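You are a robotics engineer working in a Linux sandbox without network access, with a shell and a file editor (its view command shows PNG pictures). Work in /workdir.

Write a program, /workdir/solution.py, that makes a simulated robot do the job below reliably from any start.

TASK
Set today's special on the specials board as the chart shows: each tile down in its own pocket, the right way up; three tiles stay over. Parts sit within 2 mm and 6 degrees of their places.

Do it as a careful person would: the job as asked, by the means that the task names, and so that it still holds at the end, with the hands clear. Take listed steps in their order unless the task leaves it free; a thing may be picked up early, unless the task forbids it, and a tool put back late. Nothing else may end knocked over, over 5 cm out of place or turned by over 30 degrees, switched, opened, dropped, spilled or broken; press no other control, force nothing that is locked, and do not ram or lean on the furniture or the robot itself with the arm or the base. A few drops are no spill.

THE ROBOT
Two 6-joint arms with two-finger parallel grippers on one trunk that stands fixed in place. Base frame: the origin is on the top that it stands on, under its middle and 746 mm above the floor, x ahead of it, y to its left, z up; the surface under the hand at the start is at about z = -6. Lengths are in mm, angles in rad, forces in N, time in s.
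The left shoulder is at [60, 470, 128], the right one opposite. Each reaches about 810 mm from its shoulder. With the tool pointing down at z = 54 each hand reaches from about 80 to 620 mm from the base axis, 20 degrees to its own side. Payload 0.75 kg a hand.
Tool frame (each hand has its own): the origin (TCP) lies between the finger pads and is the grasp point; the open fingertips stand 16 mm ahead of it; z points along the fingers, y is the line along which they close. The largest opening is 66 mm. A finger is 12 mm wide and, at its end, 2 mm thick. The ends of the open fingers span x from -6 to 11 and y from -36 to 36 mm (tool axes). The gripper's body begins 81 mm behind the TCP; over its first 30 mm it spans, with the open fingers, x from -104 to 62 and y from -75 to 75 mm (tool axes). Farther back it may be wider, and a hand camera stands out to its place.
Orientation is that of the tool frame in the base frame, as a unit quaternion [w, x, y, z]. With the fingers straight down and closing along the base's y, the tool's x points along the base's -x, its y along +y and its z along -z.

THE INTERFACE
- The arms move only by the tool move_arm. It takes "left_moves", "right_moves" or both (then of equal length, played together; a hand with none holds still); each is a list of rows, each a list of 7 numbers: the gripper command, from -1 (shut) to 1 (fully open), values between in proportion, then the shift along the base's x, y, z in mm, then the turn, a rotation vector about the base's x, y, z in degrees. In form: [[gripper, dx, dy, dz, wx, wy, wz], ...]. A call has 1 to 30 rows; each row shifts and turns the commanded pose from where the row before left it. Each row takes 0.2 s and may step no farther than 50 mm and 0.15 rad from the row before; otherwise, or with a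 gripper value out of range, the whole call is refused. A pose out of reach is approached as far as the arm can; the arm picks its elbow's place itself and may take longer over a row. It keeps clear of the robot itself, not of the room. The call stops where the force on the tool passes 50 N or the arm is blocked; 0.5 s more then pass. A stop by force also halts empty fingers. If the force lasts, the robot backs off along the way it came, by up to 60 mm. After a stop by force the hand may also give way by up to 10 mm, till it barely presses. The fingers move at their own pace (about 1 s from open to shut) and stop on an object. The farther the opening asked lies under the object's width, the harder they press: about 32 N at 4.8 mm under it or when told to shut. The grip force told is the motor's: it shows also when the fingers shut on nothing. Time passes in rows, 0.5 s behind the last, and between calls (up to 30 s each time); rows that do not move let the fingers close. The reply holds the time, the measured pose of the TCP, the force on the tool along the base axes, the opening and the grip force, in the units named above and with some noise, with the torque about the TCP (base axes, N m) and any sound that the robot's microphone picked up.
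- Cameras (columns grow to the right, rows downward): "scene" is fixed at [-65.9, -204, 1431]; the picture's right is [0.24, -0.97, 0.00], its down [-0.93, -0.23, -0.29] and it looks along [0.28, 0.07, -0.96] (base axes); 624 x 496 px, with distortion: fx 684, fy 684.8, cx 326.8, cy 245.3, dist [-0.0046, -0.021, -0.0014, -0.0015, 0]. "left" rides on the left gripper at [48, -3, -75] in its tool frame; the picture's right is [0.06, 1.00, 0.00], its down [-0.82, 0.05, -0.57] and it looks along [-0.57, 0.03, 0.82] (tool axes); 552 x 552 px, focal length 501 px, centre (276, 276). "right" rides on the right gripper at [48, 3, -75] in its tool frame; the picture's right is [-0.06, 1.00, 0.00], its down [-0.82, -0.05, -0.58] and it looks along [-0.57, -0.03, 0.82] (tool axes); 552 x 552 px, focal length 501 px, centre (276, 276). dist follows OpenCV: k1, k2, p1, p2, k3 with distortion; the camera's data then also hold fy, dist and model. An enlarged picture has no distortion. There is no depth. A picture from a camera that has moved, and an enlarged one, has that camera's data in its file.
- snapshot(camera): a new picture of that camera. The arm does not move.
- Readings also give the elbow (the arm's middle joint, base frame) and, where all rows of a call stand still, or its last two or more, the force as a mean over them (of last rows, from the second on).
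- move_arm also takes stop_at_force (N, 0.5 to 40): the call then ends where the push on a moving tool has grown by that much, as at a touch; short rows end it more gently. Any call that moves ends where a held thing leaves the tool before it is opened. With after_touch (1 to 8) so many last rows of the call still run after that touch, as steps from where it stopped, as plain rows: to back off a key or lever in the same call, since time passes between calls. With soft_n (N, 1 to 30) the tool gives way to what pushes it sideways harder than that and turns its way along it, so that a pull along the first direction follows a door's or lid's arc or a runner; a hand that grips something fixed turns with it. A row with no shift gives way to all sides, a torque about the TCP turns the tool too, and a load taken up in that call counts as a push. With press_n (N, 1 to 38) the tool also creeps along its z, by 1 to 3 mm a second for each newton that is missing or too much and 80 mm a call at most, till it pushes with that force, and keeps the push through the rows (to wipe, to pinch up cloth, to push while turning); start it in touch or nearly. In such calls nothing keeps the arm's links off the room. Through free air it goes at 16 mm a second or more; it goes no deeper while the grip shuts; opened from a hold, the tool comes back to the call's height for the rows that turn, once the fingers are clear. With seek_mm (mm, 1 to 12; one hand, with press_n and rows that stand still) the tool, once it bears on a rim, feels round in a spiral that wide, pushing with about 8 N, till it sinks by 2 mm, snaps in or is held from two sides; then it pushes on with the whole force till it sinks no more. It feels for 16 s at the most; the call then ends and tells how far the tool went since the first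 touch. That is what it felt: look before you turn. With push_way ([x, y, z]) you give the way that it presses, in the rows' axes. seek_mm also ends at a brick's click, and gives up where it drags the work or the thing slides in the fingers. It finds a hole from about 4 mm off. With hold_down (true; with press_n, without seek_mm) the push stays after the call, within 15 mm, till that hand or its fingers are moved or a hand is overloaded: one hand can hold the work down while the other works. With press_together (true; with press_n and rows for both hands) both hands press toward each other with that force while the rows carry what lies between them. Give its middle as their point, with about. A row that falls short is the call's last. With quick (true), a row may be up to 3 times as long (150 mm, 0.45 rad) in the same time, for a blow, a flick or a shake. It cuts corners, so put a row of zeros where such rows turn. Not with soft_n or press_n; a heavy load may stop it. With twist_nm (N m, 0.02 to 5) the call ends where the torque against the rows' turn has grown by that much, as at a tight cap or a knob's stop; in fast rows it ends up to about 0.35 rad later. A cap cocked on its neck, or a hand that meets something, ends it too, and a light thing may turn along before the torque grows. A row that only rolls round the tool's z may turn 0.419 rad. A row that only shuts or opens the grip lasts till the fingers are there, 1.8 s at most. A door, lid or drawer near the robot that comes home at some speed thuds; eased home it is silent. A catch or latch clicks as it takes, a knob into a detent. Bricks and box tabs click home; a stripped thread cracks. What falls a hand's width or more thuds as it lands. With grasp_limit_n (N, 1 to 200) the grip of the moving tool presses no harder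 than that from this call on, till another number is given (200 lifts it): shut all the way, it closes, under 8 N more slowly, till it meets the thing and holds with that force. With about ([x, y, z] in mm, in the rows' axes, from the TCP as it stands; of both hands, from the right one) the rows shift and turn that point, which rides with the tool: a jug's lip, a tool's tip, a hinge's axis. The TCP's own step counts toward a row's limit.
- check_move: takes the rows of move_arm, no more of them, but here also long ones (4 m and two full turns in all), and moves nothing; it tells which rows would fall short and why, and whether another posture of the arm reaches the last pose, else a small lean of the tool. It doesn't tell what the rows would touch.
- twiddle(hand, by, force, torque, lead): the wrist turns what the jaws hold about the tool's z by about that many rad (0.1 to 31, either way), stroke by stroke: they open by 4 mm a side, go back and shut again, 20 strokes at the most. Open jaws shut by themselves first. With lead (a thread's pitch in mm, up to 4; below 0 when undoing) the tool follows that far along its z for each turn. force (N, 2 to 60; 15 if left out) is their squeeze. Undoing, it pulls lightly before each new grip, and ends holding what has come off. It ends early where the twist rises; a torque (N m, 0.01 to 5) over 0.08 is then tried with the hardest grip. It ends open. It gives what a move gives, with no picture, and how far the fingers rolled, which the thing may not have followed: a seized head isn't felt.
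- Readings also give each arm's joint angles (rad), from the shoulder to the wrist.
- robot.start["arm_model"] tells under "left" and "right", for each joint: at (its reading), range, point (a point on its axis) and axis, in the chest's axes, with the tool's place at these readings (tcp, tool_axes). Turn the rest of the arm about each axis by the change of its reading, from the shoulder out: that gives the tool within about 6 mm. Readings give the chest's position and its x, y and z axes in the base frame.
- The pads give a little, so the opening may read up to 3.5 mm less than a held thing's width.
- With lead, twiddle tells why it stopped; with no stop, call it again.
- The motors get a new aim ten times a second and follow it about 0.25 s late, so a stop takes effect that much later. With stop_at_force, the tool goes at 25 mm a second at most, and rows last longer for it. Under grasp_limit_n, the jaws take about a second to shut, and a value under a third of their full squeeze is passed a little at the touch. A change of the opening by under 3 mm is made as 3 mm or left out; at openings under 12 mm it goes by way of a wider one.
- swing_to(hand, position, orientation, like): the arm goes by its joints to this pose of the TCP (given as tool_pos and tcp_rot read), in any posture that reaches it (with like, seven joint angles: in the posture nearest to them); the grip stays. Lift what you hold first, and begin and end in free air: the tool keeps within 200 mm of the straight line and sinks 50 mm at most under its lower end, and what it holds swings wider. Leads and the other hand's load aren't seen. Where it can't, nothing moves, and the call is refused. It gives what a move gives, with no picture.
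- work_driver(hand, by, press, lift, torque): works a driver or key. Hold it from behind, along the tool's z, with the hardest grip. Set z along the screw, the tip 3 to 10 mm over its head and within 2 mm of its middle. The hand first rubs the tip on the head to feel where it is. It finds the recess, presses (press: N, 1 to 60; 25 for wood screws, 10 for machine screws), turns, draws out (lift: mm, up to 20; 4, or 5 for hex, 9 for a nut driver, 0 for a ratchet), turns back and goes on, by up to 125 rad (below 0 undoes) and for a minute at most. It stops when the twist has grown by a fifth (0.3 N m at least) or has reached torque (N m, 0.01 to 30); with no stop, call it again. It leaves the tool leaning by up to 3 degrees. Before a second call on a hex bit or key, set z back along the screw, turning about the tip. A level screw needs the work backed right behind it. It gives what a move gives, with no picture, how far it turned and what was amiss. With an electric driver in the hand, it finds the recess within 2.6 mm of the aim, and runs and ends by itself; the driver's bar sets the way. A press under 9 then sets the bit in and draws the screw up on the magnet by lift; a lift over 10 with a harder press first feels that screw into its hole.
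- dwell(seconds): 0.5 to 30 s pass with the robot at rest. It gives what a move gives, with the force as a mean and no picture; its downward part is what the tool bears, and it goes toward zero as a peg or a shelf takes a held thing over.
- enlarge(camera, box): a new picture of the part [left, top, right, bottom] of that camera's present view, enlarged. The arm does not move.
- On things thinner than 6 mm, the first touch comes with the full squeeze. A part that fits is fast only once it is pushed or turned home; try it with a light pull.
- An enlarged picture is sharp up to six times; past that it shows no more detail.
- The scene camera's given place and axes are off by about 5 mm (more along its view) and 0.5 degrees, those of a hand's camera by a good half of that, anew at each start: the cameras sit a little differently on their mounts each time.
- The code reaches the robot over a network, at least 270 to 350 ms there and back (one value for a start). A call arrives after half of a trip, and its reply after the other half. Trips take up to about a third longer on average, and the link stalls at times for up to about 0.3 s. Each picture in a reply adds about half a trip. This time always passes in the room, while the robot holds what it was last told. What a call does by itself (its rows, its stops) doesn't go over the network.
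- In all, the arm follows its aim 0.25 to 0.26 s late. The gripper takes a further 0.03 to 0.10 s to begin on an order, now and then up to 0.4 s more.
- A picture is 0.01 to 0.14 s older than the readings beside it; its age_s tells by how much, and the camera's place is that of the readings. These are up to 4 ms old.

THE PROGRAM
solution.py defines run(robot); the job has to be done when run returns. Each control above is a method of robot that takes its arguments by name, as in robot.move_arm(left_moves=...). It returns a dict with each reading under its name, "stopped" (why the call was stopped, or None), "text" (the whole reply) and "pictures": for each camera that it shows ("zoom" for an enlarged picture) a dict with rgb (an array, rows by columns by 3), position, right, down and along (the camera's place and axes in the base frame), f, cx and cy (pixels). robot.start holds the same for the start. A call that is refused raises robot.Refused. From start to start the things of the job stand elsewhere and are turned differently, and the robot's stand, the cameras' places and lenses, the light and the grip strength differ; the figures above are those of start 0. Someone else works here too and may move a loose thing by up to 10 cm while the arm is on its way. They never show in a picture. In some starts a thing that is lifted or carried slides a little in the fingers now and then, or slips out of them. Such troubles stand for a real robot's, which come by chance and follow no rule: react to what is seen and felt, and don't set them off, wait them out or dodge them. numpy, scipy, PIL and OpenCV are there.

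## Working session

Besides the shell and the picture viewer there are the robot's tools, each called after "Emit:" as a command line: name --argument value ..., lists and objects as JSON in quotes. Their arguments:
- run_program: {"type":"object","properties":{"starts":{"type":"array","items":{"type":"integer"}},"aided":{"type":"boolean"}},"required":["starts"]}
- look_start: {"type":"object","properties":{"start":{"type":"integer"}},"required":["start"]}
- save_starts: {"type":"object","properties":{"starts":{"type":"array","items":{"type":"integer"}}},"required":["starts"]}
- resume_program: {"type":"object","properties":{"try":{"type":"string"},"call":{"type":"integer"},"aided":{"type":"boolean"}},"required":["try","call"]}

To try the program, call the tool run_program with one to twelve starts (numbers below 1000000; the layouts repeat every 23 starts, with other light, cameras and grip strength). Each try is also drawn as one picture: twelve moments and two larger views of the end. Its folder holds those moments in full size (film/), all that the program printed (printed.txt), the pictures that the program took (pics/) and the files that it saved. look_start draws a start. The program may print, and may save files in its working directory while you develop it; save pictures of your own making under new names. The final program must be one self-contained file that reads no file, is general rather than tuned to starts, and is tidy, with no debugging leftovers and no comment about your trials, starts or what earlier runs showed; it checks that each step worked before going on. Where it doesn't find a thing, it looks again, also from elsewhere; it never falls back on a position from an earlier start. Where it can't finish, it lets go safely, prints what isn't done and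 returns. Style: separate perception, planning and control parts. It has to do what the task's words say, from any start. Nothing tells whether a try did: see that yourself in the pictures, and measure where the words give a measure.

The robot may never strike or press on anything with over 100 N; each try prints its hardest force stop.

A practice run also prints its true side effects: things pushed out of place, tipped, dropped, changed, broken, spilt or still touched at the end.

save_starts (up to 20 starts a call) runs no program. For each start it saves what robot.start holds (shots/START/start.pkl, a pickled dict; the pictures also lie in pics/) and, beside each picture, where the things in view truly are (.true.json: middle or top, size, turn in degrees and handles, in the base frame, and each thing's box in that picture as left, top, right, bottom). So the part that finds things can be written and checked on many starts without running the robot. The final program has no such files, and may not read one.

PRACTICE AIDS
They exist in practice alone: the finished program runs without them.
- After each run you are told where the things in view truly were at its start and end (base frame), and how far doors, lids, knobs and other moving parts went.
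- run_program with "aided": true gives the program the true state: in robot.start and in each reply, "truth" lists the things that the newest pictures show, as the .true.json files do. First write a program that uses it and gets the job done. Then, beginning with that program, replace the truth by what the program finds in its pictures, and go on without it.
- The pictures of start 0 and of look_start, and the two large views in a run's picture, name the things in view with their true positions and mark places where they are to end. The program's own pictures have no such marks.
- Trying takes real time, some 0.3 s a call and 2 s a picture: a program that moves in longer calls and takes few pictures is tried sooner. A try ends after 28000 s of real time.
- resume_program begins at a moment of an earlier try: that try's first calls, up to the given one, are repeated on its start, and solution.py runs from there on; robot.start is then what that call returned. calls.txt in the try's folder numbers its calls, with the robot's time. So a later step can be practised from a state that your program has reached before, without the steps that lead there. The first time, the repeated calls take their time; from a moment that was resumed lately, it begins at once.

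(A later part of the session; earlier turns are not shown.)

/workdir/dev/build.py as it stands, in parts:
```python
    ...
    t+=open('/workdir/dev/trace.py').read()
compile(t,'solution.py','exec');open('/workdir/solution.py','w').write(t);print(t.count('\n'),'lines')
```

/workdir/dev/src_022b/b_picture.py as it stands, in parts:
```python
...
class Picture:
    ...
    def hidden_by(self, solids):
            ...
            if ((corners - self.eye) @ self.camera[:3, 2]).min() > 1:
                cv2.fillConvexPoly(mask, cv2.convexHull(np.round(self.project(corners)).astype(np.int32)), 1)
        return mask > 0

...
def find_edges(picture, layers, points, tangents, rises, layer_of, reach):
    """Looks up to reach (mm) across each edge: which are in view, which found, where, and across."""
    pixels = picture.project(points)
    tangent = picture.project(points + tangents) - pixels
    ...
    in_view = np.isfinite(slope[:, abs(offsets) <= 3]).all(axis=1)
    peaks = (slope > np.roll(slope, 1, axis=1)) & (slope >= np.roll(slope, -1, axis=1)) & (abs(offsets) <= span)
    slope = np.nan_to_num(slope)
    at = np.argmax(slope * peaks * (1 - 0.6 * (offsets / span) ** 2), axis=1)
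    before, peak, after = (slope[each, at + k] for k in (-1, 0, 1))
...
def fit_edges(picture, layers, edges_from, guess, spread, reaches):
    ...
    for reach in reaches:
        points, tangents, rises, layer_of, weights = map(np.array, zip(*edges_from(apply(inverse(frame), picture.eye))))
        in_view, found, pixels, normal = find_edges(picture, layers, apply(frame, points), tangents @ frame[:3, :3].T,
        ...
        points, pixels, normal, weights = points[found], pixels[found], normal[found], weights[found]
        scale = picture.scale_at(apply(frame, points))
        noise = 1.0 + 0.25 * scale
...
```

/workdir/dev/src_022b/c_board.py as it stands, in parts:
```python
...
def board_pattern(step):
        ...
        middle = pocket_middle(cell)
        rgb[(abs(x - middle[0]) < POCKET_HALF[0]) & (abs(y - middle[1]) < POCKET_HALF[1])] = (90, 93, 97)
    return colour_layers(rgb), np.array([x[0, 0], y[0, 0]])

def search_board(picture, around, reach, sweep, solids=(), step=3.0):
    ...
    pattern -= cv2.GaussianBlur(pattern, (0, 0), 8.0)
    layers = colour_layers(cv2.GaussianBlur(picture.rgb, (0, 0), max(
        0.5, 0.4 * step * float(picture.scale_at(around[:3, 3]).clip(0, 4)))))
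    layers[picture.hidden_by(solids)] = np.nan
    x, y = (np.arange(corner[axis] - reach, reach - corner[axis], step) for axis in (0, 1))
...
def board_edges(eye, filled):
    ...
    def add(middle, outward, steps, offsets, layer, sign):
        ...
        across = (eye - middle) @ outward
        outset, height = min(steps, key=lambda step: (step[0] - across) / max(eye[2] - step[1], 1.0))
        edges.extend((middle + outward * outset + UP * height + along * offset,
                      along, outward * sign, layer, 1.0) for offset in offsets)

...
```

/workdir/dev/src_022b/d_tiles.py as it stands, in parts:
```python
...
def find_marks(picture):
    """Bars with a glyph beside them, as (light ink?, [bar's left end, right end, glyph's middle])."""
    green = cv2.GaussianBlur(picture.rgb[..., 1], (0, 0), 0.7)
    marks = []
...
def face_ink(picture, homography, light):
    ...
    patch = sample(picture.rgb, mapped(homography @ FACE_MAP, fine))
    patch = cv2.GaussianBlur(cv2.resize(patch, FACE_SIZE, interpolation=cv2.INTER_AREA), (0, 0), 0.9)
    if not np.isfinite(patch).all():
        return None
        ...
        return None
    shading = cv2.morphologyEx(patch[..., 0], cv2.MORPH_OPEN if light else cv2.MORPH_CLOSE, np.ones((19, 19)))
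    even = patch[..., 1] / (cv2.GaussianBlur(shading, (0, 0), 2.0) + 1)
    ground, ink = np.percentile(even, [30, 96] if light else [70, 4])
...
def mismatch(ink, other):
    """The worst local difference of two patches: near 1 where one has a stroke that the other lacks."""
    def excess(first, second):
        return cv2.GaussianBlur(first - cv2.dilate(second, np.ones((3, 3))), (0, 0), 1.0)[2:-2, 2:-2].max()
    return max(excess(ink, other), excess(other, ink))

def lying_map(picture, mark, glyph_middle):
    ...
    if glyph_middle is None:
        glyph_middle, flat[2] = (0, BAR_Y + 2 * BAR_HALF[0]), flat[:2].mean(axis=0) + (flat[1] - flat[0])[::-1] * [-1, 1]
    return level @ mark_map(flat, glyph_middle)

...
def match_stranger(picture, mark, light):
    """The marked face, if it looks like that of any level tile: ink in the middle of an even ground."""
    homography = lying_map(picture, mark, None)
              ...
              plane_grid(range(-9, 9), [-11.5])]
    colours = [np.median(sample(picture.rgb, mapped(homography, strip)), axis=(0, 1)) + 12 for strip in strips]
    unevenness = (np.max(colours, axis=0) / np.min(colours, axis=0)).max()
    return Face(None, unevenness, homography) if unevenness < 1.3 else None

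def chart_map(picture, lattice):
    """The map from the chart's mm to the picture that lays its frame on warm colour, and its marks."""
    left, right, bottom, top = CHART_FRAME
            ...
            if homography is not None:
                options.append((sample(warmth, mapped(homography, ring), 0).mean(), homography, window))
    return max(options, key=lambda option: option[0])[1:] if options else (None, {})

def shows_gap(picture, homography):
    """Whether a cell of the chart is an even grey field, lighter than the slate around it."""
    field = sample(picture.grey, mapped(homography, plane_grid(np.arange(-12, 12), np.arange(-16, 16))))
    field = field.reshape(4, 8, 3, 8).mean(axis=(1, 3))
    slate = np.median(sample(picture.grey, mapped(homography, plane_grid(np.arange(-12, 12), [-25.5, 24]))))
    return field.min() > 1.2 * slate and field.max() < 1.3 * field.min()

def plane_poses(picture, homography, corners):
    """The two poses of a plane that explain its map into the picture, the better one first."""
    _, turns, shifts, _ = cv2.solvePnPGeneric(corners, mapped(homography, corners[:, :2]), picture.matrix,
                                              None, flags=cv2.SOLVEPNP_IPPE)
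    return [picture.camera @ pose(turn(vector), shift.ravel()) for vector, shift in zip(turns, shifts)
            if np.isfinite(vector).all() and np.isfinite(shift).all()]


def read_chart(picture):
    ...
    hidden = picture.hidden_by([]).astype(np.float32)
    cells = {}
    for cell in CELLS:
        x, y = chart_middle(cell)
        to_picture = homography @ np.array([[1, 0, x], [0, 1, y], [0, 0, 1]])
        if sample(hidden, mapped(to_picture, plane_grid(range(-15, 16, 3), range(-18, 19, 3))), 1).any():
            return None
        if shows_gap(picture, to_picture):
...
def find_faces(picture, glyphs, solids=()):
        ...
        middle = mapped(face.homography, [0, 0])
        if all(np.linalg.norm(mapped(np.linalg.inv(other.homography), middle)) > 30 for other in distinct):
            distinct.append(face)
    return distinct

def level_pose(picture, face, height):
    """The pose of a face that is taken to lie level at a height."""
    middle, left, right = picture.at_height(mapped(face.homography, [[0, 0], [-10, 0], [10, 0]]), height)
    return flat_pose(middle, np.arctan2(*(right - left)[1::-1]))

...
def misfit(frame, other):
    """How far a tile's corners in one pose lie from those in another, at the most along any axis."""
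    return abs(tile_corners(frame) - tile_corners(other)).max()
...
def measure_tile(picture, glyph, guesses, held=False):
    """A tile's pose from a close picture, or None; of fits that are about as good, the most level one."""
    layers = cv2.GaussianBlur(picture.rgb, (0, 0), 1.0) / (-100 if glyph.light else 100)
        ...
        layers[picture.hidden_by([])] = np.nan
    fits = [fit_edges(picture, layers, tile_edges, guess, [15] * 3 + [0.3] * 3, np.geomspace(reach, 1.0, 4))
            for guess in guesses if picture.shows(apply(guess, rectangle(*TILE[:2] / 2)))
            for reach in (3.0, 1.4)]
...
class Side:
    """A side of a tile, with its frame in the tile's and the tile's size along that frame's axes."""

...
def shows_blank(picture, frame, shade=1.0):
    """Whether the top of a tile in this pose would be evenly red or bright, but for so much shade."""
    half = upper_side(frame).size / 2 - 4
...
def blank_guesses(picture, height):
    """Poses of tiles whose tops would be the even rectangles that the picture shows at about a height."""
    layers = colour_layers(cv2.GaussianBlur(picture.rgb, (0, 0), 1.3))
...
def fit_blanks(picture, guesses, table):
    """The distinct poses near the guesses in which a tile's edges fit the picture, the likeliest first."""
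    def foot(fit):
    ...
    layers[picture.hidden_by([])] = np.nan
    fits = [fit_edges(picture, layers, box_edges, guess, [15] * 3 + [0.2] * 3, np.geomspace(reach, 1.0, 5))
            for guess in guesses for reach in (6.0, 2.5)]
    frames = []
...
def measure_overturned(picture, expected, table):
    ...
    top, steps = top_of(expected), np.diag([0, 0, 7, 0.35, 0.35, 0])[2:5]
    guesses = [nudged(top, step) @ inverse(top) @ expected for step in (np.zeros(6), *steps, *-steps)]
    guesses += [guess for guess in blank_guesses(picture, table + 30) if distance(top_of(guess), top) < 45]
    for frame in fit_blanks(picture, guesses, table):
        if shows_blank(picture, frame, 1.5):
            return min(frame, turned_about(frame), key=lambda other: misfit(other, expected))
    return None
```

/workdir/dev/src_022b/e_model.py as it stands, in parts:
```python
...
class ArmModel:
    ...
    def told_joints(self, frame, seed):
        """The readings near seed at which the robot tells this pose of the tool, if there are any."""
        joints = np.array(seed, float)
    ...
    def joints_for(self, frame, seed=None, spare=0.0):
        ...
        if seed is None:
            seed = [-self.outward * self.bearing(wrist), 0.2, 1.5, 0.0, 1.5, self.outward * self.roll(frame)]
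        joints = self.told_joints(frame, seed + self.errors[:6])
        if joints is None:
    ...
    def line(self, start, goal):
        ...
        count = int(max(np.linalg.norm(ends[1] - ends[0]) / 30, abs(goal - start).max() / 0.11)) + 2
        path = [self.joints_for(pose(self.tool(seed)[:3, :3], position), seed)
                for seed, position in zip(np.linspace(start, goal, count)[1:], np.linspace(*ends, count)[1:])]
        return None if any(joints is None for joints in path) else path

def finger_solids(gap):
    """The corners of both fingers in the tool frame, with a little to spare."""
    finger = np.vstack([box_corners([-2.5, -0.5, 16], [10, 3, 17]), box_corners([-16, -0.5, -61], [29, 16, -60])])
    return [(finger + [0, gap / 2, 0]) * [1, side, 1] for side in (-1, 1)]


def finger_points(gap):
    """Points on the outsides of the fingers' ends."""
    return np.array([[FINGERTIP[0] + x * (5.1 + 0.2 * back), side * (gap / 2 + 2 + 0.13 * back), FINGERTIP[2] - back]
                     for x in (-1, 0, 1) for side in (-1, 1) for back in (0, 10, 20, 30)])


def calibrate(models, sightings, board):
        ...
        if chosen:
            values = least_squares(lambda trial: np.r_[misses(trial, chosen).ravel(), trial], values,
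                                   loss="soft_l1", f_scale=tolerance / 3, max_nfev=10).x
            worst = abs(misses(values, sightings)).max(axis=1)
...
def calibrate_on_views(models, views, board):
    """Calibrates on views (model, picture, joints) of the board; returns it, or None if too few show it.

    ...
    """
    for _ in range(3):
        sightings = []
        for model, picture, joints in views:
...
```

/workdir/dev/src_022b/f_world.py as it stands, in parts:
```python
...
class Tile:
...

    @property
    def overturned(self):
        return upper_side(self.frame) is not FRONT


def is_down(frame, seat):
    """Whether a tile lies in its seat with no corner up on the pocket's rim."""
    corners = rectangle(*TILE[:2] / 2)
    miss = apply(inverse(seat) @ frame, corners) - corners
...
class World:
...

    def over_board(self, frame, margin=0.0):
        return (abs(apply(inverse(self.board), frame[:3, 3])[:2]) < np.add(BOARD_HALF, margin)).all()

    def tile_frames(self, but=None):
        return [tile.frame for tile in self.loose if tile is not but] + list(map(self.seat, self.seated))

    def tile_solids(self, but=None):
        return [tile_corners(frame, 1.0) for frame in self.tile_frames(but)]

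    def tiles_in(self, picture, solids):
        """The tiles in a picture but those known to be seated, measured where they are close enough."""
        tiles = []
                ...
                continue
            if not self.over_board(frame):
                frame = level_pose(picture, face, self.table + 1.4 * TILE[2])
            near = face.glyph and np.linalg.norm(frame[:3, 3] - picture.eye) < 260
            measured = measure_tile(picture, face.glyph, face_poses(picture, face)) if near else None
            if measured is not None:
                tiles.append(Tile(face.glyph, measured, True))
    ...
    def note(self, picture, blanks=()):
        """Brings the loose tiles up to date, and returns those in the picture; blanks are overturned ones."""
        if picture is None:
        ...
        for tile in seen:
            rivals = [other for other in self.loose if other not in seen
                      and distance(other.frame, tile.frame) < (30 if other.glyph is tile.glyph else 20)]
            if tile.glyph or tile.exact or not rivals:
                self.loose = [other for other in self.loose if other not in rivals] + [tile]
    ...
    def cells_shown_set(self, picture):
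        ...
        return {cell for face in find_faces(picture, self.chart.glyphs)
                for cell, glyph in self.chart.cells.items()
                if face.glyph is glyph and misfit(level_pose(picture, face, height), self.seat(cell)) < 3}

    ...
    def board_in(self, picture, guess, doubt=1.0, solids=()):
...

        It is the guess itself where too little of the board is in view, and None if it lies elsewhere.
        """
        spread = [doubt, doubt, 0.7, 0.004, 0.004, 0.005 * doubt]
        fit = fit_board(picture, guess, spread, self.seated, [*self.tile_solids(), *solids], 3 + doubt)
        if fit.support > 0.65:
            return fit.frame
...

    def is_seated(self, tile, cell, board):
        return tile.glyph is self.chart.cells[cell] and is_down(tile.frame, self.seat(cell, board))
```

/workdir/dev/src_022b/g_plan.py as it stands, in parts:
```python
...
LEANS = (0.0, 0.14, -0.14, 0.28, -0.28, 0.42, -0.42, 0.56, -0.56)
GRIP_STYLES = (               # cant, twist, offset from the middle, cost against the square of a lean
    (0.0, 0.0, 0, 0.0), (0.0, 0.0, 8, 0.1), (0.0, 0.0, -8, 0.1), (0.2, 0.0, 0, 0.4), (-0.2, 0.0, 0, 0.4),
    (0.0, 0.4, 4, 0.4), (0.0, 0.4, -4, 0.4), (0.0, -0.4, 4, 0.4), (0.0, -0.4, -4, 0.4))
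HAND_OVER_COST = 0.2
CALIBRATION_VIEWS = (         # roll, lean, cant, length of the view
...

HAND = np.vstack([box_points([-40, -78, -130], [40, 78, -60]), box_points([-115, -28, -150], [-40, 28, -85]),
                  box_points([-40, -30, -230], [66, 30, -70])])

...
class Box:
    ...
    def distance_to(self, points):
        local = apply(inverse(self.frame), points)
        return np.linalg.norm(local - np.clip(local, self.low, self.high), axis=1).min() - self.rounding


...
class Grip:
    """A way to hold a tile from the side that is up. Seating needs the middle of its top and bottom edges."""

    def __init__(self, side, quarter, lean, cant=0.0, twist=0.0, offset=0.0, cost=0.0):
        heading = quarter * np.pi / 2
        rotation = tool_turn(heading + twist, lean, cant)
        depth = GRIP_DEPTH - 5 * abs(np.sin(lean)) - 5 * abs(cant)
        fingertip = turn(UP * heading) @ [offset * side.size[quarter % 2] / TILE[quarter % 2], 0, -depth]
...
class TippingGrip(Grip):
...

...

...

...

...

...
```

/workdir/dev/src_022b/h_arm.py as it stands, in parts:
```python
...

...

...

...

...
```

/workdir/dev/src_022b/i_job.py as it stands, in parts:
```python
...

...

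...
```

```bash
cd /workdir && cat > /tmp/w1.py <<'EOF'
exec(open('/workdir/dev/ed.py').read())
f='b_picture.py'
sub(f,'''                cv2.fillConvexPoly(mask, cv2.convexHull(np.round(self.project(corners)).astype(np.int32)), 1)
''','''                pixels = np.round(self.project(corners)).astype(np.int32)
                cv2.fillConvexPoly(mask, cv2.convexHull(pixels), 1)
''')
sub(f,'''    """Looks up to reach (mm) across each edge: which are in view, which found, where, and across."""
''','''    """Looks up to reach (mm) across each point of an edge.

    Returns which points are in view, which were found, their pixels and the edge's normals there.
    """
''')
sub(f,'''    peaks = (slope > np.roll(slope, 1, axis=1)) & (slope >= np.roll(slope, -1, axis=1)) & (abs(offsets) <= span)
''','''    peaks = (slope > np.roll(slope, 1, axis=1)) & (slope >= np.roll(slope, -1, axis=1))
    peaks &= abs(offsets) <= span
''')
between(f,'        points, tangents, rises, layer_of, weights = map','        scale = picture.scale_at(apply(frame, points))','''        edges = edges_from(apply(inverse(frame), picture.eye))
        points, tangents, rises, layer_of, weights = map(np.array, zip(*edges))
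        in_view, found, pixels, normal = find_edges(
            picture, layers, apply(frame, points), tangents @ frame[:3, :3].T,
            rises @ frame[:3, :3].T, layer_of, reach)
        if found.sum() < 8:
            return Fit(guess, int(in_view.sum()), 0)
        points, pixels, normal, weights = (
            values[found] for values in (points, pixels, normal, weights))
''')
f='c_board.py'
sub(f,'''        rgb[(abs(x - middle[0]) < POCKET_HALF[0]) & (abs(y - middle[1]) < POCKET_HALF[1])] = (90, 93, 97)
''','''        pocket = (abs(x - middle[0]) < POCKET_HALF[0]) & (abs(y - middle[1]) < POCKET_HALF[1])
        rgb[pocket] = (90, 93, 97)
''')
sub(f,'''        outset, height = min(steps, key=lambda step: (step[0] - across) / max(eye[2] - step[1], 1.0))
''','''        outset, height = min(
            steps, key=lambda step: (step[0] - across) / max(eye[2] - step[1], 1.0))
''')
sub(f,'''    layers = colour_layers(cv2.GaussianBlur(picture.rgb, (0, 0), max(
        0.5, 0.4 * step * float(picture.scale_at(around[:3, 3]).clip(0, 4)))))
''','''    scale = float(picture.scale_at(around[:3, 3]).clip(0, 4))
    layers = colour_layers(cv2.GaussianBlur(picture.rgb, (0, 0), max(0.5, 0.4 * step * scale)))
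''')
f='d_tiles.py'
sub(f,'''    """Bars with a glyph beside them, as (light ink?, [bar's left end, right end, glyph's middle])."""
''','''    """The bars that have a glyph beside them, as pairs (whether the ink is light, mark).

    A mark is three pixels: the bar's left end, its right end and the glyph's middle.
    """
''')
sub(f,'''    patch = cv2.GaussianBlur(cv2.resize(patch, FACE_SIZE, interpolation=cv2.INTER_AREA), (0, 0), 0.9)
''','''    patch = cv2.resize(patch, FACE_SIZE, interpolation=cv2.INTER_AREA)
    patch = cv2.GaussianBlur(patch, (0, 0), 0.9)
''')
sub(f,'''    shading = cv2.morphologyEx(patch[..., 0], cv2.MORPH_OPEN if light else cv2.MORPH_CLOSE, np.ones((19, 19)))
''','''    erase_ink = cv2.MORPH_OPEN if light else cv2.MORPH_CLOSE
    shading = cv2.morphologyEx(patch[..., 0], erase_ink, np.ones((19, 19)))
''')
sub(f,'''    """The worst local difference of two patches: near 1 where one has a stroke that the other lacks."""
''','''    """The worst local difference of two patches: near 1 where only one of them has a stroke."""
''')
sub(f,'''        return cv2.GaussianBlur(first - cv2.dilate(second, np.ones((3, 3))), (0, 0), 1.0)[2:-2, 2:-2].max()
''','''        surplus = first - cv2.dilate(second, np.ones((3, 3)))
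        return cv2.GaussianBlur(surplus, (0, 0), 1.0)[2:-2, 2:-2].max()

''')
sub(f,'''        glyph_middle, flat[2] = (0, BAR_Y + 2 * BAR_HALF[0]), flat[:2].mean(axis=0) + (flat[1] - flat[0])[::-1] * [-1, 1]
''','''        glyph_middle = (0, BAR_Y + 2 * BAR_HALF[0])
        flat[2] = flat[:2].mean(axis=0) + (flat[1] - flat[0])[::-1] * [-1, 1]
''')
sub(f,'''if it looks like that of any level tile: ink in the middle of an even ground."""''','''if it looks like any level tile's: ink amid an even ground."""''')
sub(f,'''    colours = [np.median(sample(picture.rgb, mapped(homography, strip)), axis=(0, 1)) + 12 for strip in strips]
''','''    colours = [np.median(sample(picture.rgb, mapped(homography, strip)), axis=(0, 1)) + 12
               for strip in strips]
''')
sub(f,'''"""The map from the chart's mm to the picture that lays its frame on warm colour, and its marks."""''','''"""The map from the chart's mm to pixels that lays its frame on wood, and its cells' marks."""''')
sub(f,'''                options.append((sample(warmth, mapped(homography, ring), 0).mean(), homography, window))
''','''                score = sample(warmth, mapped(homography, ring), 0).mean()
                options.append((score, homography, window))
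''')
between(f,'    field = sample(picture.grey, mapped(homography, plane_grid(np.arange(-12, 12)','    return field.min() > 1.2','''    field, slate = (sample(picture.grey, mapped(homography, plane_grid(range(-12, 12), ys)))
                    for ys in (range(-16, 16), [-25.5, 24]))
    field = field.reshape(4, 8, 3, 8).mean(axis=(1, 3))
''')
sub(f,'return field.min() > 1.2 * slate and','return field.min() > 1.2 * np.median(slate) and')
between(f,'    _, turns, shifts, _ = cv2.solvePnPGeneric','            if np.isfinite(vector)','''    _, turns, shifts, _ = cv2.solvePnPGeneric(corners, mapped(homography, corners[:, :2]),
                                              picture.matrix, None, flags=cv2.SOLVEPNP_IPPE)
    return [picture.camera @ pose(turn(vector), shift.ravel())
            for vector, shift in zip(turns, shifts)
''')
sub(f,'''        if sample(hidden, mapped(to_picture, plane_grid(range(-15, 16, 3), range(-18, 19, 3))), 1).any():
''','''        if sample(hidden, mapped(to_picture, field), 1).any():
''')
sub(f,'''    cells = {}
    for cell in CELLS:
        x, y = chart_middle''','''    field = plane_grid(range(-15, 16, 3), range(-18, 19, 3))
    cells = {}
    for cell in CELLS:
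        x, y = chart_middle''')
sub(f,'''        if all(np.linalg.norm(mapped(np.linalg.inv(other.homography), middle)) > 30 for other in distinct):
''','''        if all(np.linalg.norm(mapped(np.linalg.inv(other.homography), middle)) > 30
               for other in distinct):
''')
sub(f,'''    middle, left, right = picture.at_height(mapped(face.homography, [[0, 0], [-10, 0], [10, 0]]), height)
''','''    pixels = mapped(face.homography, [[0, 0], [-10, 0], [10, 0]])
    middle, left, right = picture.at_height(pixels, height)
''')
sub(f,'''"""How far a tile's corners in one pose lie from those in another, at the most along any axis."""''','''"""The most that a tile's corners in two poses differ along any axis."""''')
sub(f,'''"""A tile's pose from a close picture, or None; of fits that are about as good, the most level one."""''','''"""A tile's pose from a close picture, or None; among good fits, a level one is favoured."""''')
sub(f,'''    fits = [fit_edges(picture, layers, tile_edges, guess, [15] * 3 + [0.3] * 3, np.geomspace(reach, 1.0, 4))
''','''    spread = [15] * 3 + [0.3] * 3
    fits = [fit_edges(picture, layers, tile_edges, guess, spread, np.geomspace(reach, 1.0, 4))
''')
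sub(f,'''"""A side of a tile, with its frame in the tile's and the tile's size along that frame's axes."""''','''"""A side of a tile: its frame in the tile's, and the tile's size along that frame's axes."""''')
sub(f,'''"""Whether the top of a tile in this pose would be evenly red or bright, but for so much shade."""''','''"""Whether a tile's top in this pose would be evenly red or bright, but for so much shade."""''')
sub(f,'''"""Poses of tiles whose tops would be the even rectangles that the picture shows at about a height."""''','''"""Poses of tiles whose tops would be the picture's even rectangles, at about this height."""''')
sub(f,'''"""The distinct poses near the guesses in which a tile's edges fit the picture, the likeliest first."""''','''"""The distinct poses near the guesses in which a tile's edges fit, the likeliest first."""''')
sub(f,'''    fits = [fit_edges(picture, layers, box_edges, guess, [15] * 3 + [0.2] * 3, np.geomspace(reach, 1.0, 5))
''','''    spread = [15] * 3 + [0.2] * 3
    fits = [fit_edges(picture, layers, box_edges, guess, spread, np.geomspace(reach, 1.0, 5))
''')
between(f,'    guesses = [nudged(top, step) @ inverse(top)','    for frame in fit_blanks(picture, guesses, table):','''    guesses = [nudged(top, step) @ inverse(top) @ expected
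               for step in (np.zeros(6), *steps, *-steps)]
    guesses += [guess for guess in blank_guesses(picture, table + 30)
                if distance(top_of(guess), top) < 45]
''')
f='e_model.py'
sub(f,'''"""The readings near seed at which the robot tells this pose of the tool, if there are any."""''','''"""The readings near seed at which the robot tells this pose of the tool, or None."""''')
sub(f,'''            seed = [-self.outward * self.bearing(wrist), 0.2, 1.5, 0.0, 1.5, self.outward * self.roll(frame)]
''','''            waist, roll = -self.outward * self.bearing(wrist), self.outward * self.roll(frame)
            seed = [waist, 0.2, 1.5, 0.0, 1.5, roll]
''')
between(f,'        path = [self.joints_for(pose(self.tool(seed)','        return None if any(joints is None for joints in path)','''        stops = zip(np.linspace(start, goal, count)[1:], np.linspace(*ends, count)[1:])
        path = [self.joints_for(pose(self.tool(seed)[:3, :3], position), seed)
                for seed, position in stops]
''')
sub(f,'''    finger = np.vstack([box_corners([-2.5, -0.5, 16], [10, 3, 17]), box_corners([-16, -0.5, -61], [29, 16, -60])])
''','''    finger = np.vstack([box_corners([-2.5, -0.5, 16], [10, 3, 17]),
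                        box_corners([-16, -0.5, -61], [29, 16, -60])])
''')
sub(f,'''    return np.array([[FINGERTIP[0] + x * (5.1 + 0.2 * back), side * (gap / 2 + 2 + 0.13 * back), FINGERTIP[2] - back]
                     for x in (-1, 0, 1) for side in (-1, 1) for back in (0, 10, 20, 30)])
''','''    return FINGERTIP + [[x * (5.1 + 0.2 * back), side * (gap / 2 + 2 + 0.13 * back), -back]
                        for x in (-1, 0, 1) for side in (-1, 1) for back in (0, 10, 20, 30)]
''')
sub(f,'''            values = least_squares(lambda trial: np.r_[misses(trial, chosen).ravel(), trial], values,
                                   loss="soft_l1",''','''            values = least_squares(lambda guess: np.r_[misses(guess, chosen).ravel(), guess],
                                   values, loss="soft_l1",''')
between(f,'    """Calibrates on views (model','    for _ in range(3):\n        sightings','''    """Calibrates on views (model, picture, joints); returns the board, or None if too few show it.

    Each round's models tell better where to look for it, so more of the slanting views join in.
    """
''')
EOF
python /tmp/w1.py; for f in src/*.py; do echo "## $f"; awk 'length>100 {print NR": "$0}' $f; done | head -5; grep -c "GaussianBlur" src/*.py
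```

```text
## src/a_base.py
## src/b_picture.py
## src/c_board.py
## src/d_tiles.py
## src/e_model.py
src/a_base.py:0
src/b_picture.py:0
src/c_board.py:6
src/d_tiles.py:8
src/e_model.py:0
src/f_world.py:0
src/g_plan.py:0
src/h_arm.py:0
src/i_job.py:0
```

```bash
cd /workdir && cat > /tmp/w2.py <<'EOF'
exec(open('/workdir/dev/ed.py').read())
f='f_world.py'
sub(f,'''        return (abs(apply(inverse(self.board), frame[:3, 3])[:2]) < np.add(BOARD_HALF, margin)).all()
''','''        return (abs(apply(inverse(self.board), frame[:3, 3])[:2]) < BOARD_HALF).all()
''')
sub(f,'def over_board(self, frame, margin=0.0):','def over_board(self, frame):')
sub(f,'''        return [tile.frame for tile in self.loose if tile is not but] + list(map(self.seat, self.seated))
''','''        loose = [tile.frame for tile in self.loose if tile is not but]
        return loose + [self.seat(cell) for cell in self.seated]
''')
sub(f,'''    def tile_solids(self, but=None):
        return [tile_corners(frame, 1.0) for frame in self.tile_frames(but)]

''','')
between(f,'        """The tiles in a picture but those known','            if not self.over_board(frame):','''        """The tiles in a picture but those known to be seated; the near ones are measured."""
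        tiles = []
        solids = [self.chart.corners(self.table), *solids]
        for face in find_faces(picture, self.chart.glyphs, solids):
            frame = level_pose(picture, face, self.seat(CELLS[0])[2, 3])
            if any(distance(self.seat(cell), frame) < (9 if face.glyph else 20)
                   for cell in self.seated if face.glyph in (None, self.chart.cells[cell])):
                continue
''')
between(f,'            near = face.glyph and','            if measured is not None:','''            measured = None
            if face.glyph and np.linalg.norm(frame[:3, 3] - picture.eye) < 260:
                measured = measure_tile(picture, face.glyph, face_poses(picture, face))
''')
sub(f,'''"""Brings the loose tiles up to date, and returns those in the picture; blanks are overturned ones."""''','''"""Brings the loose tiles up to date, and returns those in the picture.

        blanks are the poses of the overturned tiles that it shows.
        """''')
sub(f,'''            rivals = [other for other in self.loose if other not in seen
                      and distance(other.frame, tile.frame) < (30 if other.glyph is tile.glyph else 20)]
''','''            rivals = [other for other in self.loose if other not in seen and tile.rules_out(other)]
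''')
sub(f,'''        return upper_side(self.frame) is not FRONT
''','''        return upper_side(self.frame) is not FRONT

    def rules_out(self, other):
        """Whether the two lie too near each other to be two tiles."""
        return distance(self.frame, other.frame) < (30 if self.glyph is other.glyph else 20)
''')
sub(f,'''                for cell, glyph in self.chart.cells.items()
                if face.glyph is glyph and misfit(''','''                for cell, glyph in self.chart.cells.items() if face.glyph is glyph
                and misfit(''')
sub(f,'''        It is the guess itself where too little of the board is in view, and None if it lies elsewhere.
''','''        It is the guess itself where too little of the board is in view; None if it lies elsewhere.
''')
sub(f,'''        fit = fit_board(picture, guess, spread, self.seated, [*self.tile_solids(), *solids], 3 + doubt)
''','''        solids = [*solids, *(tile_corners(frame, 1.0) for frame in self.tile_frames())]
        fit = fit_board(picture, guess, spread, self.seated, solids, 3 + doubt)
''')

f='g_plan.py'
between(f,'GRIP_STYLES = (','HAND_OVER_COST','''GRIP_STYLES = (               # cant, twist, offset from the middle, cost; a lean costs its square
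    (0.0, 0.0, 0, 0.0), (0.0, 0.0, 8, 0.1), (0.0, 0.0, -8, 0.1),
    (0.2, 0.0, 0, 0.4), (-0.2, 0.0, 0, 0.4),
    (0.0, 0.4, 4, 0.4), (0.0, 0.4, -4, 0.4), (0.0, -0.4, 4, 0.4), (0.0, -0.4, -4, 0.4))
''')
sub(f,'''box_points([-40, -78, -130], [40, 78, -60]), box_points([-115''','''box_points([-40, -78, -130], [40, 78, -60]),
                  box_points([-115''')
sub(f,'''        return np.linalg.norm(local - np.clip(local, self.low, self.high), axis=1).min() - self.rounding
''','''        beyond = local - np.clip(local, self.low, self.high)
        return np.linalg.norm(beyond, axis=1).min() - self.rounding
''')
sub(f,'''"""A way to hold a tile from the side that is up. Seating needs the middle of its top and bottom edges."""''','''"""A way to hold a tile from the side that is up.

    It can only be seated when it is held by the middle of its top and bottom edges.
    """''')
sub(f,'''        fingertip = turn(UP * heading) @ [offset * side.size[quarter % 2] / TILE[quarter % 2], 0, -depth]
''','''        offset *= side.size[quarter % 2] / TILE[quarter % 2]
        fingertip = turn(UP * heading) @ [offset, 0, -depth]
''')
sub(f,'''"""The hand leans back to take the tile, and forward to put it down, which tips it onto its next side."""''','''"""The hand leans back to take the tile and forward to put it down, onto its next side."""''')
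between(f,'    grips = [Grip(side, quarter','\n\nGRIPS =','''    grips = [] if side is FRONT else [TippingGrip(side)]
    grips += [Grip(side, quarter, lean, *style)
              for style in GRIP_STYLES for lean in LEANS for quarter in range(4)]
    return sorted(grips, key=lambda grip: grip.cost)
''')
sub(f,'''"""The tool's pose that shows the point in the part of the picture that the fingers leave free."""''','''"""The tool's pose that shows the point where the fingers leave the picture free."""''')
between(f,'        boxes = [Box(pose(), (-2e3','        if self.world.chart:','''        boxes = [Box(pose(), (-2e3, -2e3, -1e3), (2e3, 2e3, table + 35)),
                 Box(pose(), (0, 0, 0), (0, 0, 1e3), 38)]
        boxes += [Box(pose(position=model.shoulder), (0, 0, -130), (0, 0, -10), 60)
                  for model in self.models]
''')
between(f,'        """The stop, if any is needed','    def next_move(self, failures, busy):','''        """The stop, if one is needed, by which the hand nears its arm's foot or leaves it."""
        tool = model.tool(joints)
        outward, radius = model.from_foot(tool)
        if radius > FOOT_ZONE - 25:
            return []
        tool = shifted(tool, outward * (FOOT_ZONE - radius) + UP * 15)
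        stop = self.posture(model, tool, 0, joints)
        return [] if stop is None else [stop]

    def route(self, model, start, goal):
        """Joints from start to goal on which the hand stays clear: straight, else by a detour."""
        def room(joints):
            return clearance(apply(model.tool(joints), HAND), obstacles)

        obstacles = self.obstacles()
        needed = min(HAND_MARGIN, room(start) - 2)
        first, last = [start, *self.porch(model, start)], [*self.porch(model, goal), goal]
        middle = (start + goal) / 2
        rotation = model.tool(middle)[:3, :3]
        detours = (self.posture(model, pose(rotation, [x, y * model.outward, z]), seed=middle)
                   for z in (90, 200) for x, y in ((300, 260), (380, 420), (300, 120)))
        for stops in itertools.chain([[]], ([stop] for stop in detours if stop is not None)):
            legs = [model.line(*ends) for ends in itertools.pairwise(first + stops + last)]
            if all(legs) and all(room(joints) >= needed for joints in itertools.chain(*legs)):
                return list(itertools.chain(*legs))
        return None

    def rest(self, model):
        """A posture beside the post, out of the other arm's way and of the scene camera's view."""
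        rotation = tool_turn(-2.6 * model.outward)
        return model.joints_for(pose(rotation, [40, 290 * model.outward, 250]))

    def view(self, model, point, length, liked):
        """The joints that show the point from this far, with the tool turned most as liked."""
        heading = heading_of(liked @ DOWN)
        turns = [tool_turn(heading + change, lean) for change in np.arange(-6, 6) * np.pi / 6
                 for lean in (-0.6, -0.3, 0.0, 0.3)]
        for rotation in sorted([liked, *turns], key=lambda other: -np.trace(other @ liked.T)):
            tool = view_pose(model, point, length, rotation)
            shortfall = self.world.table + TRAVEL_HEIGHT - apply(tool, FINGERTIP)[2]
            joints = self.posture(model, shifted(tool, UP * max(shortfall, 0)))
            if joints is not None:
                return joints
        return None

    def calibration_views(self, model):
        """Postures over the near half of the board that differ in every joint."""
        point = apply(self.world.board, [-30 * model.outward, -25, 0])
        for roll, lean, cant, length in CALIBRATION_VIEWS:
            heading = model.bearing(point) + roll * model.outward
            tool = view_pose(model, point, length, tool_turn(heading, lean, cant * model.outward))
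            joints = self.posture(model, tool, 20)
            hand = apply(inverse(self.world.board) @ tool, HAND)
            if joints is not None and hand[:, 1].max() < BOARD_HALF[1] + 30:
                yield joints

    def chart_views(self, model):
        """Postures before the board from which the hand's camera looks at what stands behind it."""
        for aside in (40, 140, 240):
            position = apply(self.world.board, [-aside * model.outward, -180, 245])
            x, y, _ = apply(self.world.board, [0, 2 * BOARD_HALF[1], 0]) - position
            joints = self.posture(model, pose(tool_turn(np.arctan2(y, x), 0.3), position))
            if joints is not None:
                yield joints

''')
between(f,'    def next_move(self, failures, busy):',None,'''    def next_move(self, failures, busy):
        """The loose tile to move next and its cell; busy is the model of the arm at work."""
        def cost(move):
            tile, cell = move
            seat = world.seat(cell)
            model = self.by_nearness(tile.frame[:3, 3])[0]
            blocked = any(distance(other.frame, seat) < 45
                          for other in world.loose if other is not tile)
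            return (blocked, failures[cell] // 2, not world.over_board(tile.frame),
                    model is not busy, -np.linalg.norm(seat[:3, 3] - model.shoulder))

        def stretch(tile, cell):
            seat = world.seat(cell)
            if world.over_board(tile.frame):
                return distance(seat, tile.frame)
            return np.sum((seat[:3, 3] - self.by_nearness(tile.frame[:3, 3])[0].shoulder) ** 2)

        world, moves = self.world, []
        for glyph in world.chart.glyphs:
            tiles = [tile for tile in world.loose if tile.glyph is glyph]
            cells = [cell for cell in world.open_cells if world.chart.cells[cell] is glyph]
            if tiles and cells:
                stretches = [[stretch(tile, cell) for cell in cells] for tile in tiles]
                moves += [(tiles[i], cells[j]) for i, j in zip(*linear_sum_assignment(stretches))]
        return min(moves, key=cost, default=None)

    def neighbours(self, tile):
        """The boxes of all that may be in the fingers' way at a tile."""
        world = self.world
        boxes = [Box(frame, -TILE * [0.5, 0.5, 1], TILE * [0.5, 0.5, 0])
                 for frame in world.tile_frames(but=tile)]
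        if not world.over_board(tile.frame):
            boxes.append(Box(world.board, -np.r_[BOARD_HALF, BOARD_HEIGHT], np.r_[BOARD_HALF, 0]))
        return boxes

    def grasps(self, tile, cell, dislike=lambda model, grip, direct: 0.0, spare=18.0):
        """The grasps of a tile bound for this cell, if for any, best first."""
        boxes = self.neighbours(tile)
        seat = self.world.seat(cell) if cell else tile.frame
        found = []
        for grip in GRIPS[upper_side(tile.frame)]:
            while found and found[0].cost <= grip.cost:
                yield found.pop(0)
            tool, seating = tile.frame @ grip.pose, seat @ grip.pose
            for model in self.models:
                if not self.reaches(model, shifted(tool, UP * grip.leeway), spare):
                    continue
                room = clearance(apply(tool, finger_points(grip.span + 2 * FINGER_ROOM)), boxes)
                direct = grip.seats and self.reaches(model, seating, spare)
                rolls = model.roll(tool) ** 2 + direct * model.roll(seating) ** 2
                cost = (grip.cost + HAND_OVER_COST * (grip.seats and not direct)
                        + dislike(model, grip, direct) + 0.15 * max(0, 3 - room) + 0.001 * rolls)
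                bisect.insort(found, Grasp(model, tool, grip, cost), key=lambda grasp: grasp.cost)
        yield from found

    def free_places(self):
        """Level poses on the bare table between the robot and the board, spot by spot."""
        board, frames = self.world.board, self.world.tile_frames()
        for gap, aside in itertools.product((55, 85, 115), sorted(range(-140, 141, 35), key=abs)):
            position = apply(board, [aside, -BOARD_HALF[1] - gap, -BOARD_HEIGHT])
            if all(np.linalg.norm(frame[:3, 3] - position) > 72 for frame in frames):
                yield [flat_pose(position, heading_of(board) + eighth * np.pi / 4)
                       for eighth in (0, 4, 1, -1, 3, -3, 2, -2)]

    def best_place(self, model, hold, cell, attitude, spare, leeway=0.0):
        """Where to put down a tile that is held and turned like this, to be best taken on."""
        def cost(frame):
            onward = next(self.grasps(Tile(None, come_to_rest(frame), True), cell, spare=24), None)
            return onward.cost if onward else 1.0

        options = []
        for places in self.free_places():
            frames = [place @ grounded(attitude) for place in places]
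            options += [(cost(frame) + 0.001 * len(options), frame) for frame in frames
                        if self.reaches(model, shifted(frame @ hold, UP * leeway), spare)]
            options.sort(key=lambda option: option[0])
            if options and options[0][0] < 0.12:
                break
        return options[0][1] if options else None

    def resting_place(self, model, hold, cell, grip):
        """Where to put down a held tile: tipped if the grip is for that, else as level as it goes."""
        level = upper_side(pose(DOWN) @ inverse(hold)).pose[:3, :3].T
        lean = np.cross(UP, level @ hold[:3, 2])
        ways = ((turn([0, -grip.tipping, 0]) @ level, 18, grip.leeway),
                (turn(0.4 * lean) @ level, 10), (turn(0.7 * lean) @ level, 2))
        places = (self.best_place(model, hold, cell, *way) for way in ways)
        return next((place for place in places if place is not None), None)
''')
sub(f,'"""Where to put down a held tile: tipped if the grip is for that, else as level as it goes."""','"""Where to put down a held tile: tipped if the grip is for that, else about level."""')

f='h_arm.py'
between(f,'FRICTION = ','ROW_SHIFT,','''FRICTION = np.array([4.5, 12.5, 6.5, 0.0, 0.0, 3.0]) / 1000     # a command's lead on a moving joint
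LEAST_STEP = np.array([0.6, 1.0, 1.0, 2.0, 2.0, 4.0]) / 1000
SHOULDER = np.eye(len(JOINTS))[1]
SAG = SHOULDER * 0.065 / 1000     # for each mm that the wrist reaches out
FIRM_PUSH = 14.0                  # N, well over what the joints' friction feigns
''')
sub(f,'''        finer = np.linalg.lstsq(jacobian[:3], reply[f"{self.side}_tool_pos"] - told[:3, 3], rcond=None)[0]
        self.joints = angles + finer
''','''        rounded_off = reply[f"{self.side}_tool_pos"] - told[:3, 3]
        self.joints = angles + np.linalg.lstsq(jacobian[:3], rounded_off, rcond=None)[0]
''')
sub(f,'''        joints = self.model.told_joints(picture.camera @ inverse(self.model.told_mount), self.joints)
''','''        told = picture.camera @ inverse(self.model.told_mount)
        joints = self.model.told_joints(told, self.joints)
''')
sub(f,'''        return {f"{self.side}_moves": [np.r_[gripper, step[:3], np.degrees(step[3:])].tolist() for step in steps]}
''','''        rows = [np.r_[gripper, step[:3], np.degrees(step[3:])].tolist() for step in steps]
        return {f"{self.side}_moves": rows}
''')
sub(f,'''"""Whether the robot, which keeps the hand off the arm's foot, lets it come down to this pose."""''','''"""Whether the robot, which keeps the hand off the arm's foot, lets it down to a pose."""''')
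sub(f,'''            self.lead = np.where(abs(joints - before) > LEAST_STEP, np.sign(joints - before) * FRICTION, self.lead)
''','''            change = joints - before
            self.lead = np.where(abs(change) > LEAST_STEP, np.sign(change) * FRICTION, self.lead)
''')
sub(f,'''            parts = int(max(np.linalg.norm(step[:3]) / ROW_SHIFT, np.linalg.norm(step[3:]) / ROW_TURN)) + 1
''','''            length, angle = np.linalg.norm([step[:3], step[3:]], axis=1)
            parts = int(max(length / ROW_SHIFT, angle / ROW_TURN)) + 1
''')
sub(f,'''"""Goes up, slanting away from the arm's foot where that is near; at full stretch, by the shoulder."""''','''"""Goes up: near the arm's foot slanting away from it, at full stretch by the shoulder."""''')
sub(f,'''"""A step of a few mm; the wrist, which moves in jerks, only joins in where it has to turn."""''','''"""A step of a few mm; the wrist, which moves in jerks, joins in only for a turn."""''')
sub(f,'''        self.follow([self.joints + np.pad(change, (0, 6 - count)) / max(1.0, abs(change).max() / 0.1)])
''','''        change /= max(1.0, abs(change).max() / 0.1)
        self.follow([self.joints + np.pad(change, (0, 6 - count))])
''')

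f='i_job.py'
between(f,'WORK_MIDDLE = ','AROUND = ','''WORK_MIDDLE = flat_pose([380, 0, 12], -np.pi / 2)     # the board is sought around here
SCENE_PATCHES = list(itertools.product((245, 535), (435, 145, -145, -435)))
HAND_SEARCHES = [[(x, y, roll) for y in range(-495, 496, 165)]
                 for roll in (0.0, 2.0) for x in (190, 380, 570)]
''')
sub(f,'''        path = None if joints is None else self.planner.route(self.arm.model, self.arm.joints, joints)
''','''        path = joints is not None and self.planner.route(self.arm.model, self.arm.joints, joints)
''')
sub(f,'''        pixels = np.clip(scene.project(apply(inverse(self.scene_correction), points)), 0, scene.grey.shape[::-1])
''','''        scene.camera = self.scene_correction @ scene.camera
        pixels = np.clip(scene.project(points), 0, scene.grey.shape[::-1])
''')
sub(f,'''            fit = fit_board(picture, search_board(picture, board, 70, 0.1), [30] * 3 + [1e-3, 1e-3, 0.1])
''','''            guess = search_board(picture, board, 70, 0.1)
            fit = fit_board(picture, guess, [30] * 3 + [1e-3, 1e-3, 0.1])
''')
between(f,'    def find_board_again(self):','    def search_everywhere','''    def find_board_again(self):
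        for roll in (0.0, 1.6, -1.6):
            picture = self.look(self.world.board[:3, 3], WIDE_VIEW, [self.arm.model], roll=roll)
            solids = [tile_corners(self.held_pose, 4)] if self.held else []
            if picture and self.world.note_board(picture, solids):
                return
        raise Mishap("the board is no longer to be seen")

    def chart_pictures(self):
        for half in (190, 280, 420):
            behind = box_corners([-half, BOARD_HALF[1], -20], [half, 190 + half, half + 20])
            yield self.zoom(apply(self.world.board, behind))
        for model in self.arms:
            for joints in self.planner.chart_views(model):
                yield self.look_from(model, joints)

    def find_chart(self):
        for picture in filter(None, self.chart_pictures()):
            self.world.chart = read_chart(picture)
            if self.world.chart:
                return
        raise Mishap("the chart couldn't be read")

    def search(self, places, enough):
        """Looks at these places (x, y, roll of the hand) till the test says that it is enough."""
        table = self.world.table
        for x, y, roll in places:
            if not enough():
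                picture = self.look(np.array([x, y, table + TILE[2]]), WIDE_VIEW, roll=roll)
                blanks = find_overturned(picture, table) if picture and self.mishaps else []
                self.world.note(picture, blanks)

    def survey(self):
        for x, y in SCENE_PATCHES:
            self.world.note(self.zoom(rectangle(170, 170) + [x, y, self.world.table + TILE[2]]))

''')
sub('f_world.py','''    def is_seated(self''','''    def note_board(self, picture, solids):
        """Seeks the board, which may have been moved, and tells whether the picture shows it."""
        guess = search_board(picture, self.board, 130, 0.6, solids)
        solids = solids + [tile_corners(self.seat(cell, guess), 3) for cell in self.seated]
        fit = fit_board(picture, guess, [10, 10, 0.1, 1e-4, 1e-4, 0.1], self.seated, solids, 8)
        if fit.support > 0.65:
            self.board = fit.frame
        return self.board is fit.frame

    def is_seated(self''')
sub(f,'''    # ---- moving about
''','''    @property
    def held_pose(self):
        return self.arm.tool @ self.held.frame

    # ---- moving about
''')
t=open('/workdir/src/i_job.py').read()
i=t.index('    # ---- moving about')
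t=t[:i]+t[i:].replace('self.arm.tool @ self.held.frame','self.held_pose')
open('/workdir/src/i_job.py','w').write(t)
between(f,'        blanks = [measure_overturned','        return min(matches','''        blanks = []
        if picture and tile.overturned:
            blanks.append(measure_overturned(picture, tile.frame, self.world.table))
        matches = [other for other in self.world.note(picture, blanks) if other.exact
                   and other.glyph is tile.glyph and distance(other.frame, tile.frame) < 45]
''')
sub(f,'''(self.arms[model] is not self.arm) + 0.12''','''(self.arms[model] is not self.arm)
                    + 0.12''')
sub(f,'''            seen = self.sight_tile(self.look(top_of(tile.frame)[:3, 3], CLOSE_VIEW, [grasp.model], liked), tile)
''','''            picture = self.look(top_of(tile.frame)[:3, 3], CLOSE_VIEW, [grasp.model], liked)
            seen = self.sight_tile(picture, tile)
''')
sub(f,'''            expected = self.held_pose
''','''            expected, fingertip = self.held_pose, apply(self.arm.tool, FINGERTIP)
''')
sub(f,'''np.linalg.norm(frame[:3, 3] - apply(self.arm.tool, FINGERTIP)) < 26''','''np.linalg.norm(frame[:3, 3] - fingertip) < 26''')
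sub(f,'''"""Measures the held tile and the board in one picture; returns the board, or None if it has moved."""''','''"""Measures tile and board in one picture; returns the board, or None if it has moved."""''')
sub(f,'''        self.travel(self.planner.posture(self.arm.model, self.tool_for(place, self.lift_needed(place)), 0))
''','''        tool = self.tool_for(place, self.lift_needed(place))
        self.travel(self.planner.posture(self.arm.model, tool, 0))
''')
sub(f,'''"""Whether the tile is held by the middle of its top and bottom edges, and the arm reaches its seat."""''','''"""Whether the tile is held as seating needs it, and the arm reaches its seat."""''')
sub(f,'''"""One go at lowering the held tile from just over its pocket; returns the board as last seen."""''','''"""Lowers the held tile from just over its pocket; returns the board as last seen."""''')
sub(f,'''            if board is None or board is self.world.board and not found_anew:''','''            if board is None or (board is self.world.board and not found_anew):''')
sub(f,'''"""Puts the held tile on the table, where it can be taken anew or by the other arm, and returns it."""
        place = self.planner.resting_place(self.arm.model, inverse(self.held.frame), cell, self.grip)
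''','''"""Puts the held tile on the table, to be taken anew by either arm, and returns it."""
        hold = inverse(self.held.frame)
        place = self.planner.resting_place(self.arm.model, hold, cell, self.grip)
''')
between(f,'        """Looks closely whether the cell','            picture = self.look(self.world.seat(cell)','''        """Looks closely whether the cell's tile is down in its pocket, if need be twice."""
        self.world.seated.discard(cell)
        models = [self.arm.model, *self.arms] if self.arm else None
        square = tool_turn(heading_of(self.world.board) + np.pi / 2, -0.15)
        for liked in (self.arm and self.arm.tool[:3, :3], square):
''')
sub(f,'''"""Takes a tile to its pocket, by way of the table where it needs another grip or the other hand."""''','''"""Takes a tile to its pocket, by way of the table where it needs another grip or hand."""''')
sub(f,'''"""Tips an overturned tile onto its next side, or takes it to where there is room for that."""''','''"""Tips an overturned tile onto its next side, or takes it to where there is room to."""''')
sub(f,'''        self.sight_tile(self.look(top_of(tile.frame)[:3, 3], CLOSE_VIEW + 50, [self.arm.model]), tile)
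''','''        picture = self.look(top_of(tile.frame)[:3, 3], CLOSE_VIEW + 50, [self.arm.model])
        self.sight_tile(picture, tile)
''')
sub(f,'''"""Empties the hand, then looks around it till as many tiles with the glyph as before are known."""''','''"""Empties the hand, then looks around it till so many tiles with the glyph are known."""''')
sub(f,'''        for cell in sorted(self.world.seated - (self.world.cells_shown_set(picture) if picture else set())):
''','''        shown = self.world.cells_shown_set(picture) if picture else set()
        for cell in sorted(self.world.seated - shown):
''')
sub(f,'''        print("Not done:", ", ".join(f"row {row + 1} pocket {column + 1}" for row, column in job.world.open_cells))
''','''        names = [f"row {row + 1} pocket {column + 1}" for row, column in job.world.open_cells]
        print(f"Not done: {', '.join(names)}.")
''')
EOF
python /tmp/w2.py; for f in src/*.py; do awk -v f=$f 'length>100 {print f": "NR": "$0}' $f; done; python dev/build.py final
cat > dev/lint.py <<'EOF'
import ast,re,collections,builtins,symtable
t=open('/workdir/solution.py').read();tree=ast.parse(t)
words=collections.Counter(re.findall(r'[A-Za-z_]\w*',re.sub(r'""".*?"""','',t,flags=re.S)))
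defs=[]
for n in ast.walk(tree):
    if isinstance(n,(ast.FunctionDef,ast.ClassDef)): defs.append(n.name)
    if isinstance(n,ast.Attribute) and isinstance(n.ctx,ast.Store): defs.append(n.attr)
    if isinstance(n,ast.alias): defs.append(n.asname or n.name)
for n in tree.body:
    if isinstance(n,ast.Assign): defs+= [x.id for x in ast.walk(n.targets[0]) if isinstance(x,ast.Name)]
print('used once:',sorted({d for d in defs if words[d]<2}))
glob=set(defs)|set(dir(builtins))
def walk(s):
    for y in s.get_symbols():
        if y.is_global() and y.get_name() not in glob and y.is_referenced() and s.get_type()!='module': print('undefined',s.get_name(),y.get_name())
    for c in s.get_children(): walk(c)
walk(symtable.symtable(t,'s','exec'))
for n in ast.walk(tree):
    if isinstance(n,ast.FunctionDef):
        st={x.id for x in ast.walk(n) if isinstance(x,ast.Name) and isinstance(x.ctx,ast.Store)}|{a.arg for a in n.args.args}
        ld={x.id for x in ast.walk(n) if isinstance(x,ast.Name) and isinstance(x.ctx,ast.Load)}
        if st-ld-{'_'}: print('unused in',n.name,st-ld-{'_'})
EOF
python dev/lint.py; grep -n "over_board(\|tile_solids" solution.py dev/*.py | head -20
```

```text
src/g_plan.py: 11: FOOT_ZONE = 200.0             # within this radius of an arm's foot its hand hasn't room for every turn
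src/h_arm.py: 143:         """Goes down to a pose in strides, or till it bears on something; returns the height left."""
2028 lines
used once: ['run']
unused in rest {'self'}
solution.py:1027:    def over_board(self, frame):
solution.py:1043:            if not self.over_board(frame):
solution.py:1336:            return (blocked, failures[cell] // 2, not world.over_board(tile.frame),
solution.py:1341:            if world.over_board(tile.frame):
solution.py:1359:        if not world.over_board(tile.frame):
dev/solution_v1.py:814:    def over_board(self, frame, margin=0.0):
dev/solution_v1.py:820:    def tile_solids(self, but=None):
dev/solution_v1.py:828:            if not self.over_board(frame):
dev/solution_v1.py:859:        fit = fit_board(picture, guess, spread, self.seated, [*self.tile_solids(), *solids], 3 + doubt)
dev/solution_v1.py:1001:            return (blocked, failures[cell] // 2, not self.world.over_board(tile.frame), model is not busy,
dev/solution_v1.py:1006:            if self.world.over_board(tile.frame):
dev/solution_v1.py:1022:        if not self.world.over_board(tile.frame):
dev/t_blank.py:27:            z=top_of(f)[2,3]-tab;print(round(z),'b' if W.over_board(f) else 'T',round(tile_corners(f)[:,2].min()-tab),end=' | ')
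dev/t_blank.py:28:            if W.over_board(f) and tile_corners(f)[:,2].min()<tab+7: continue
```

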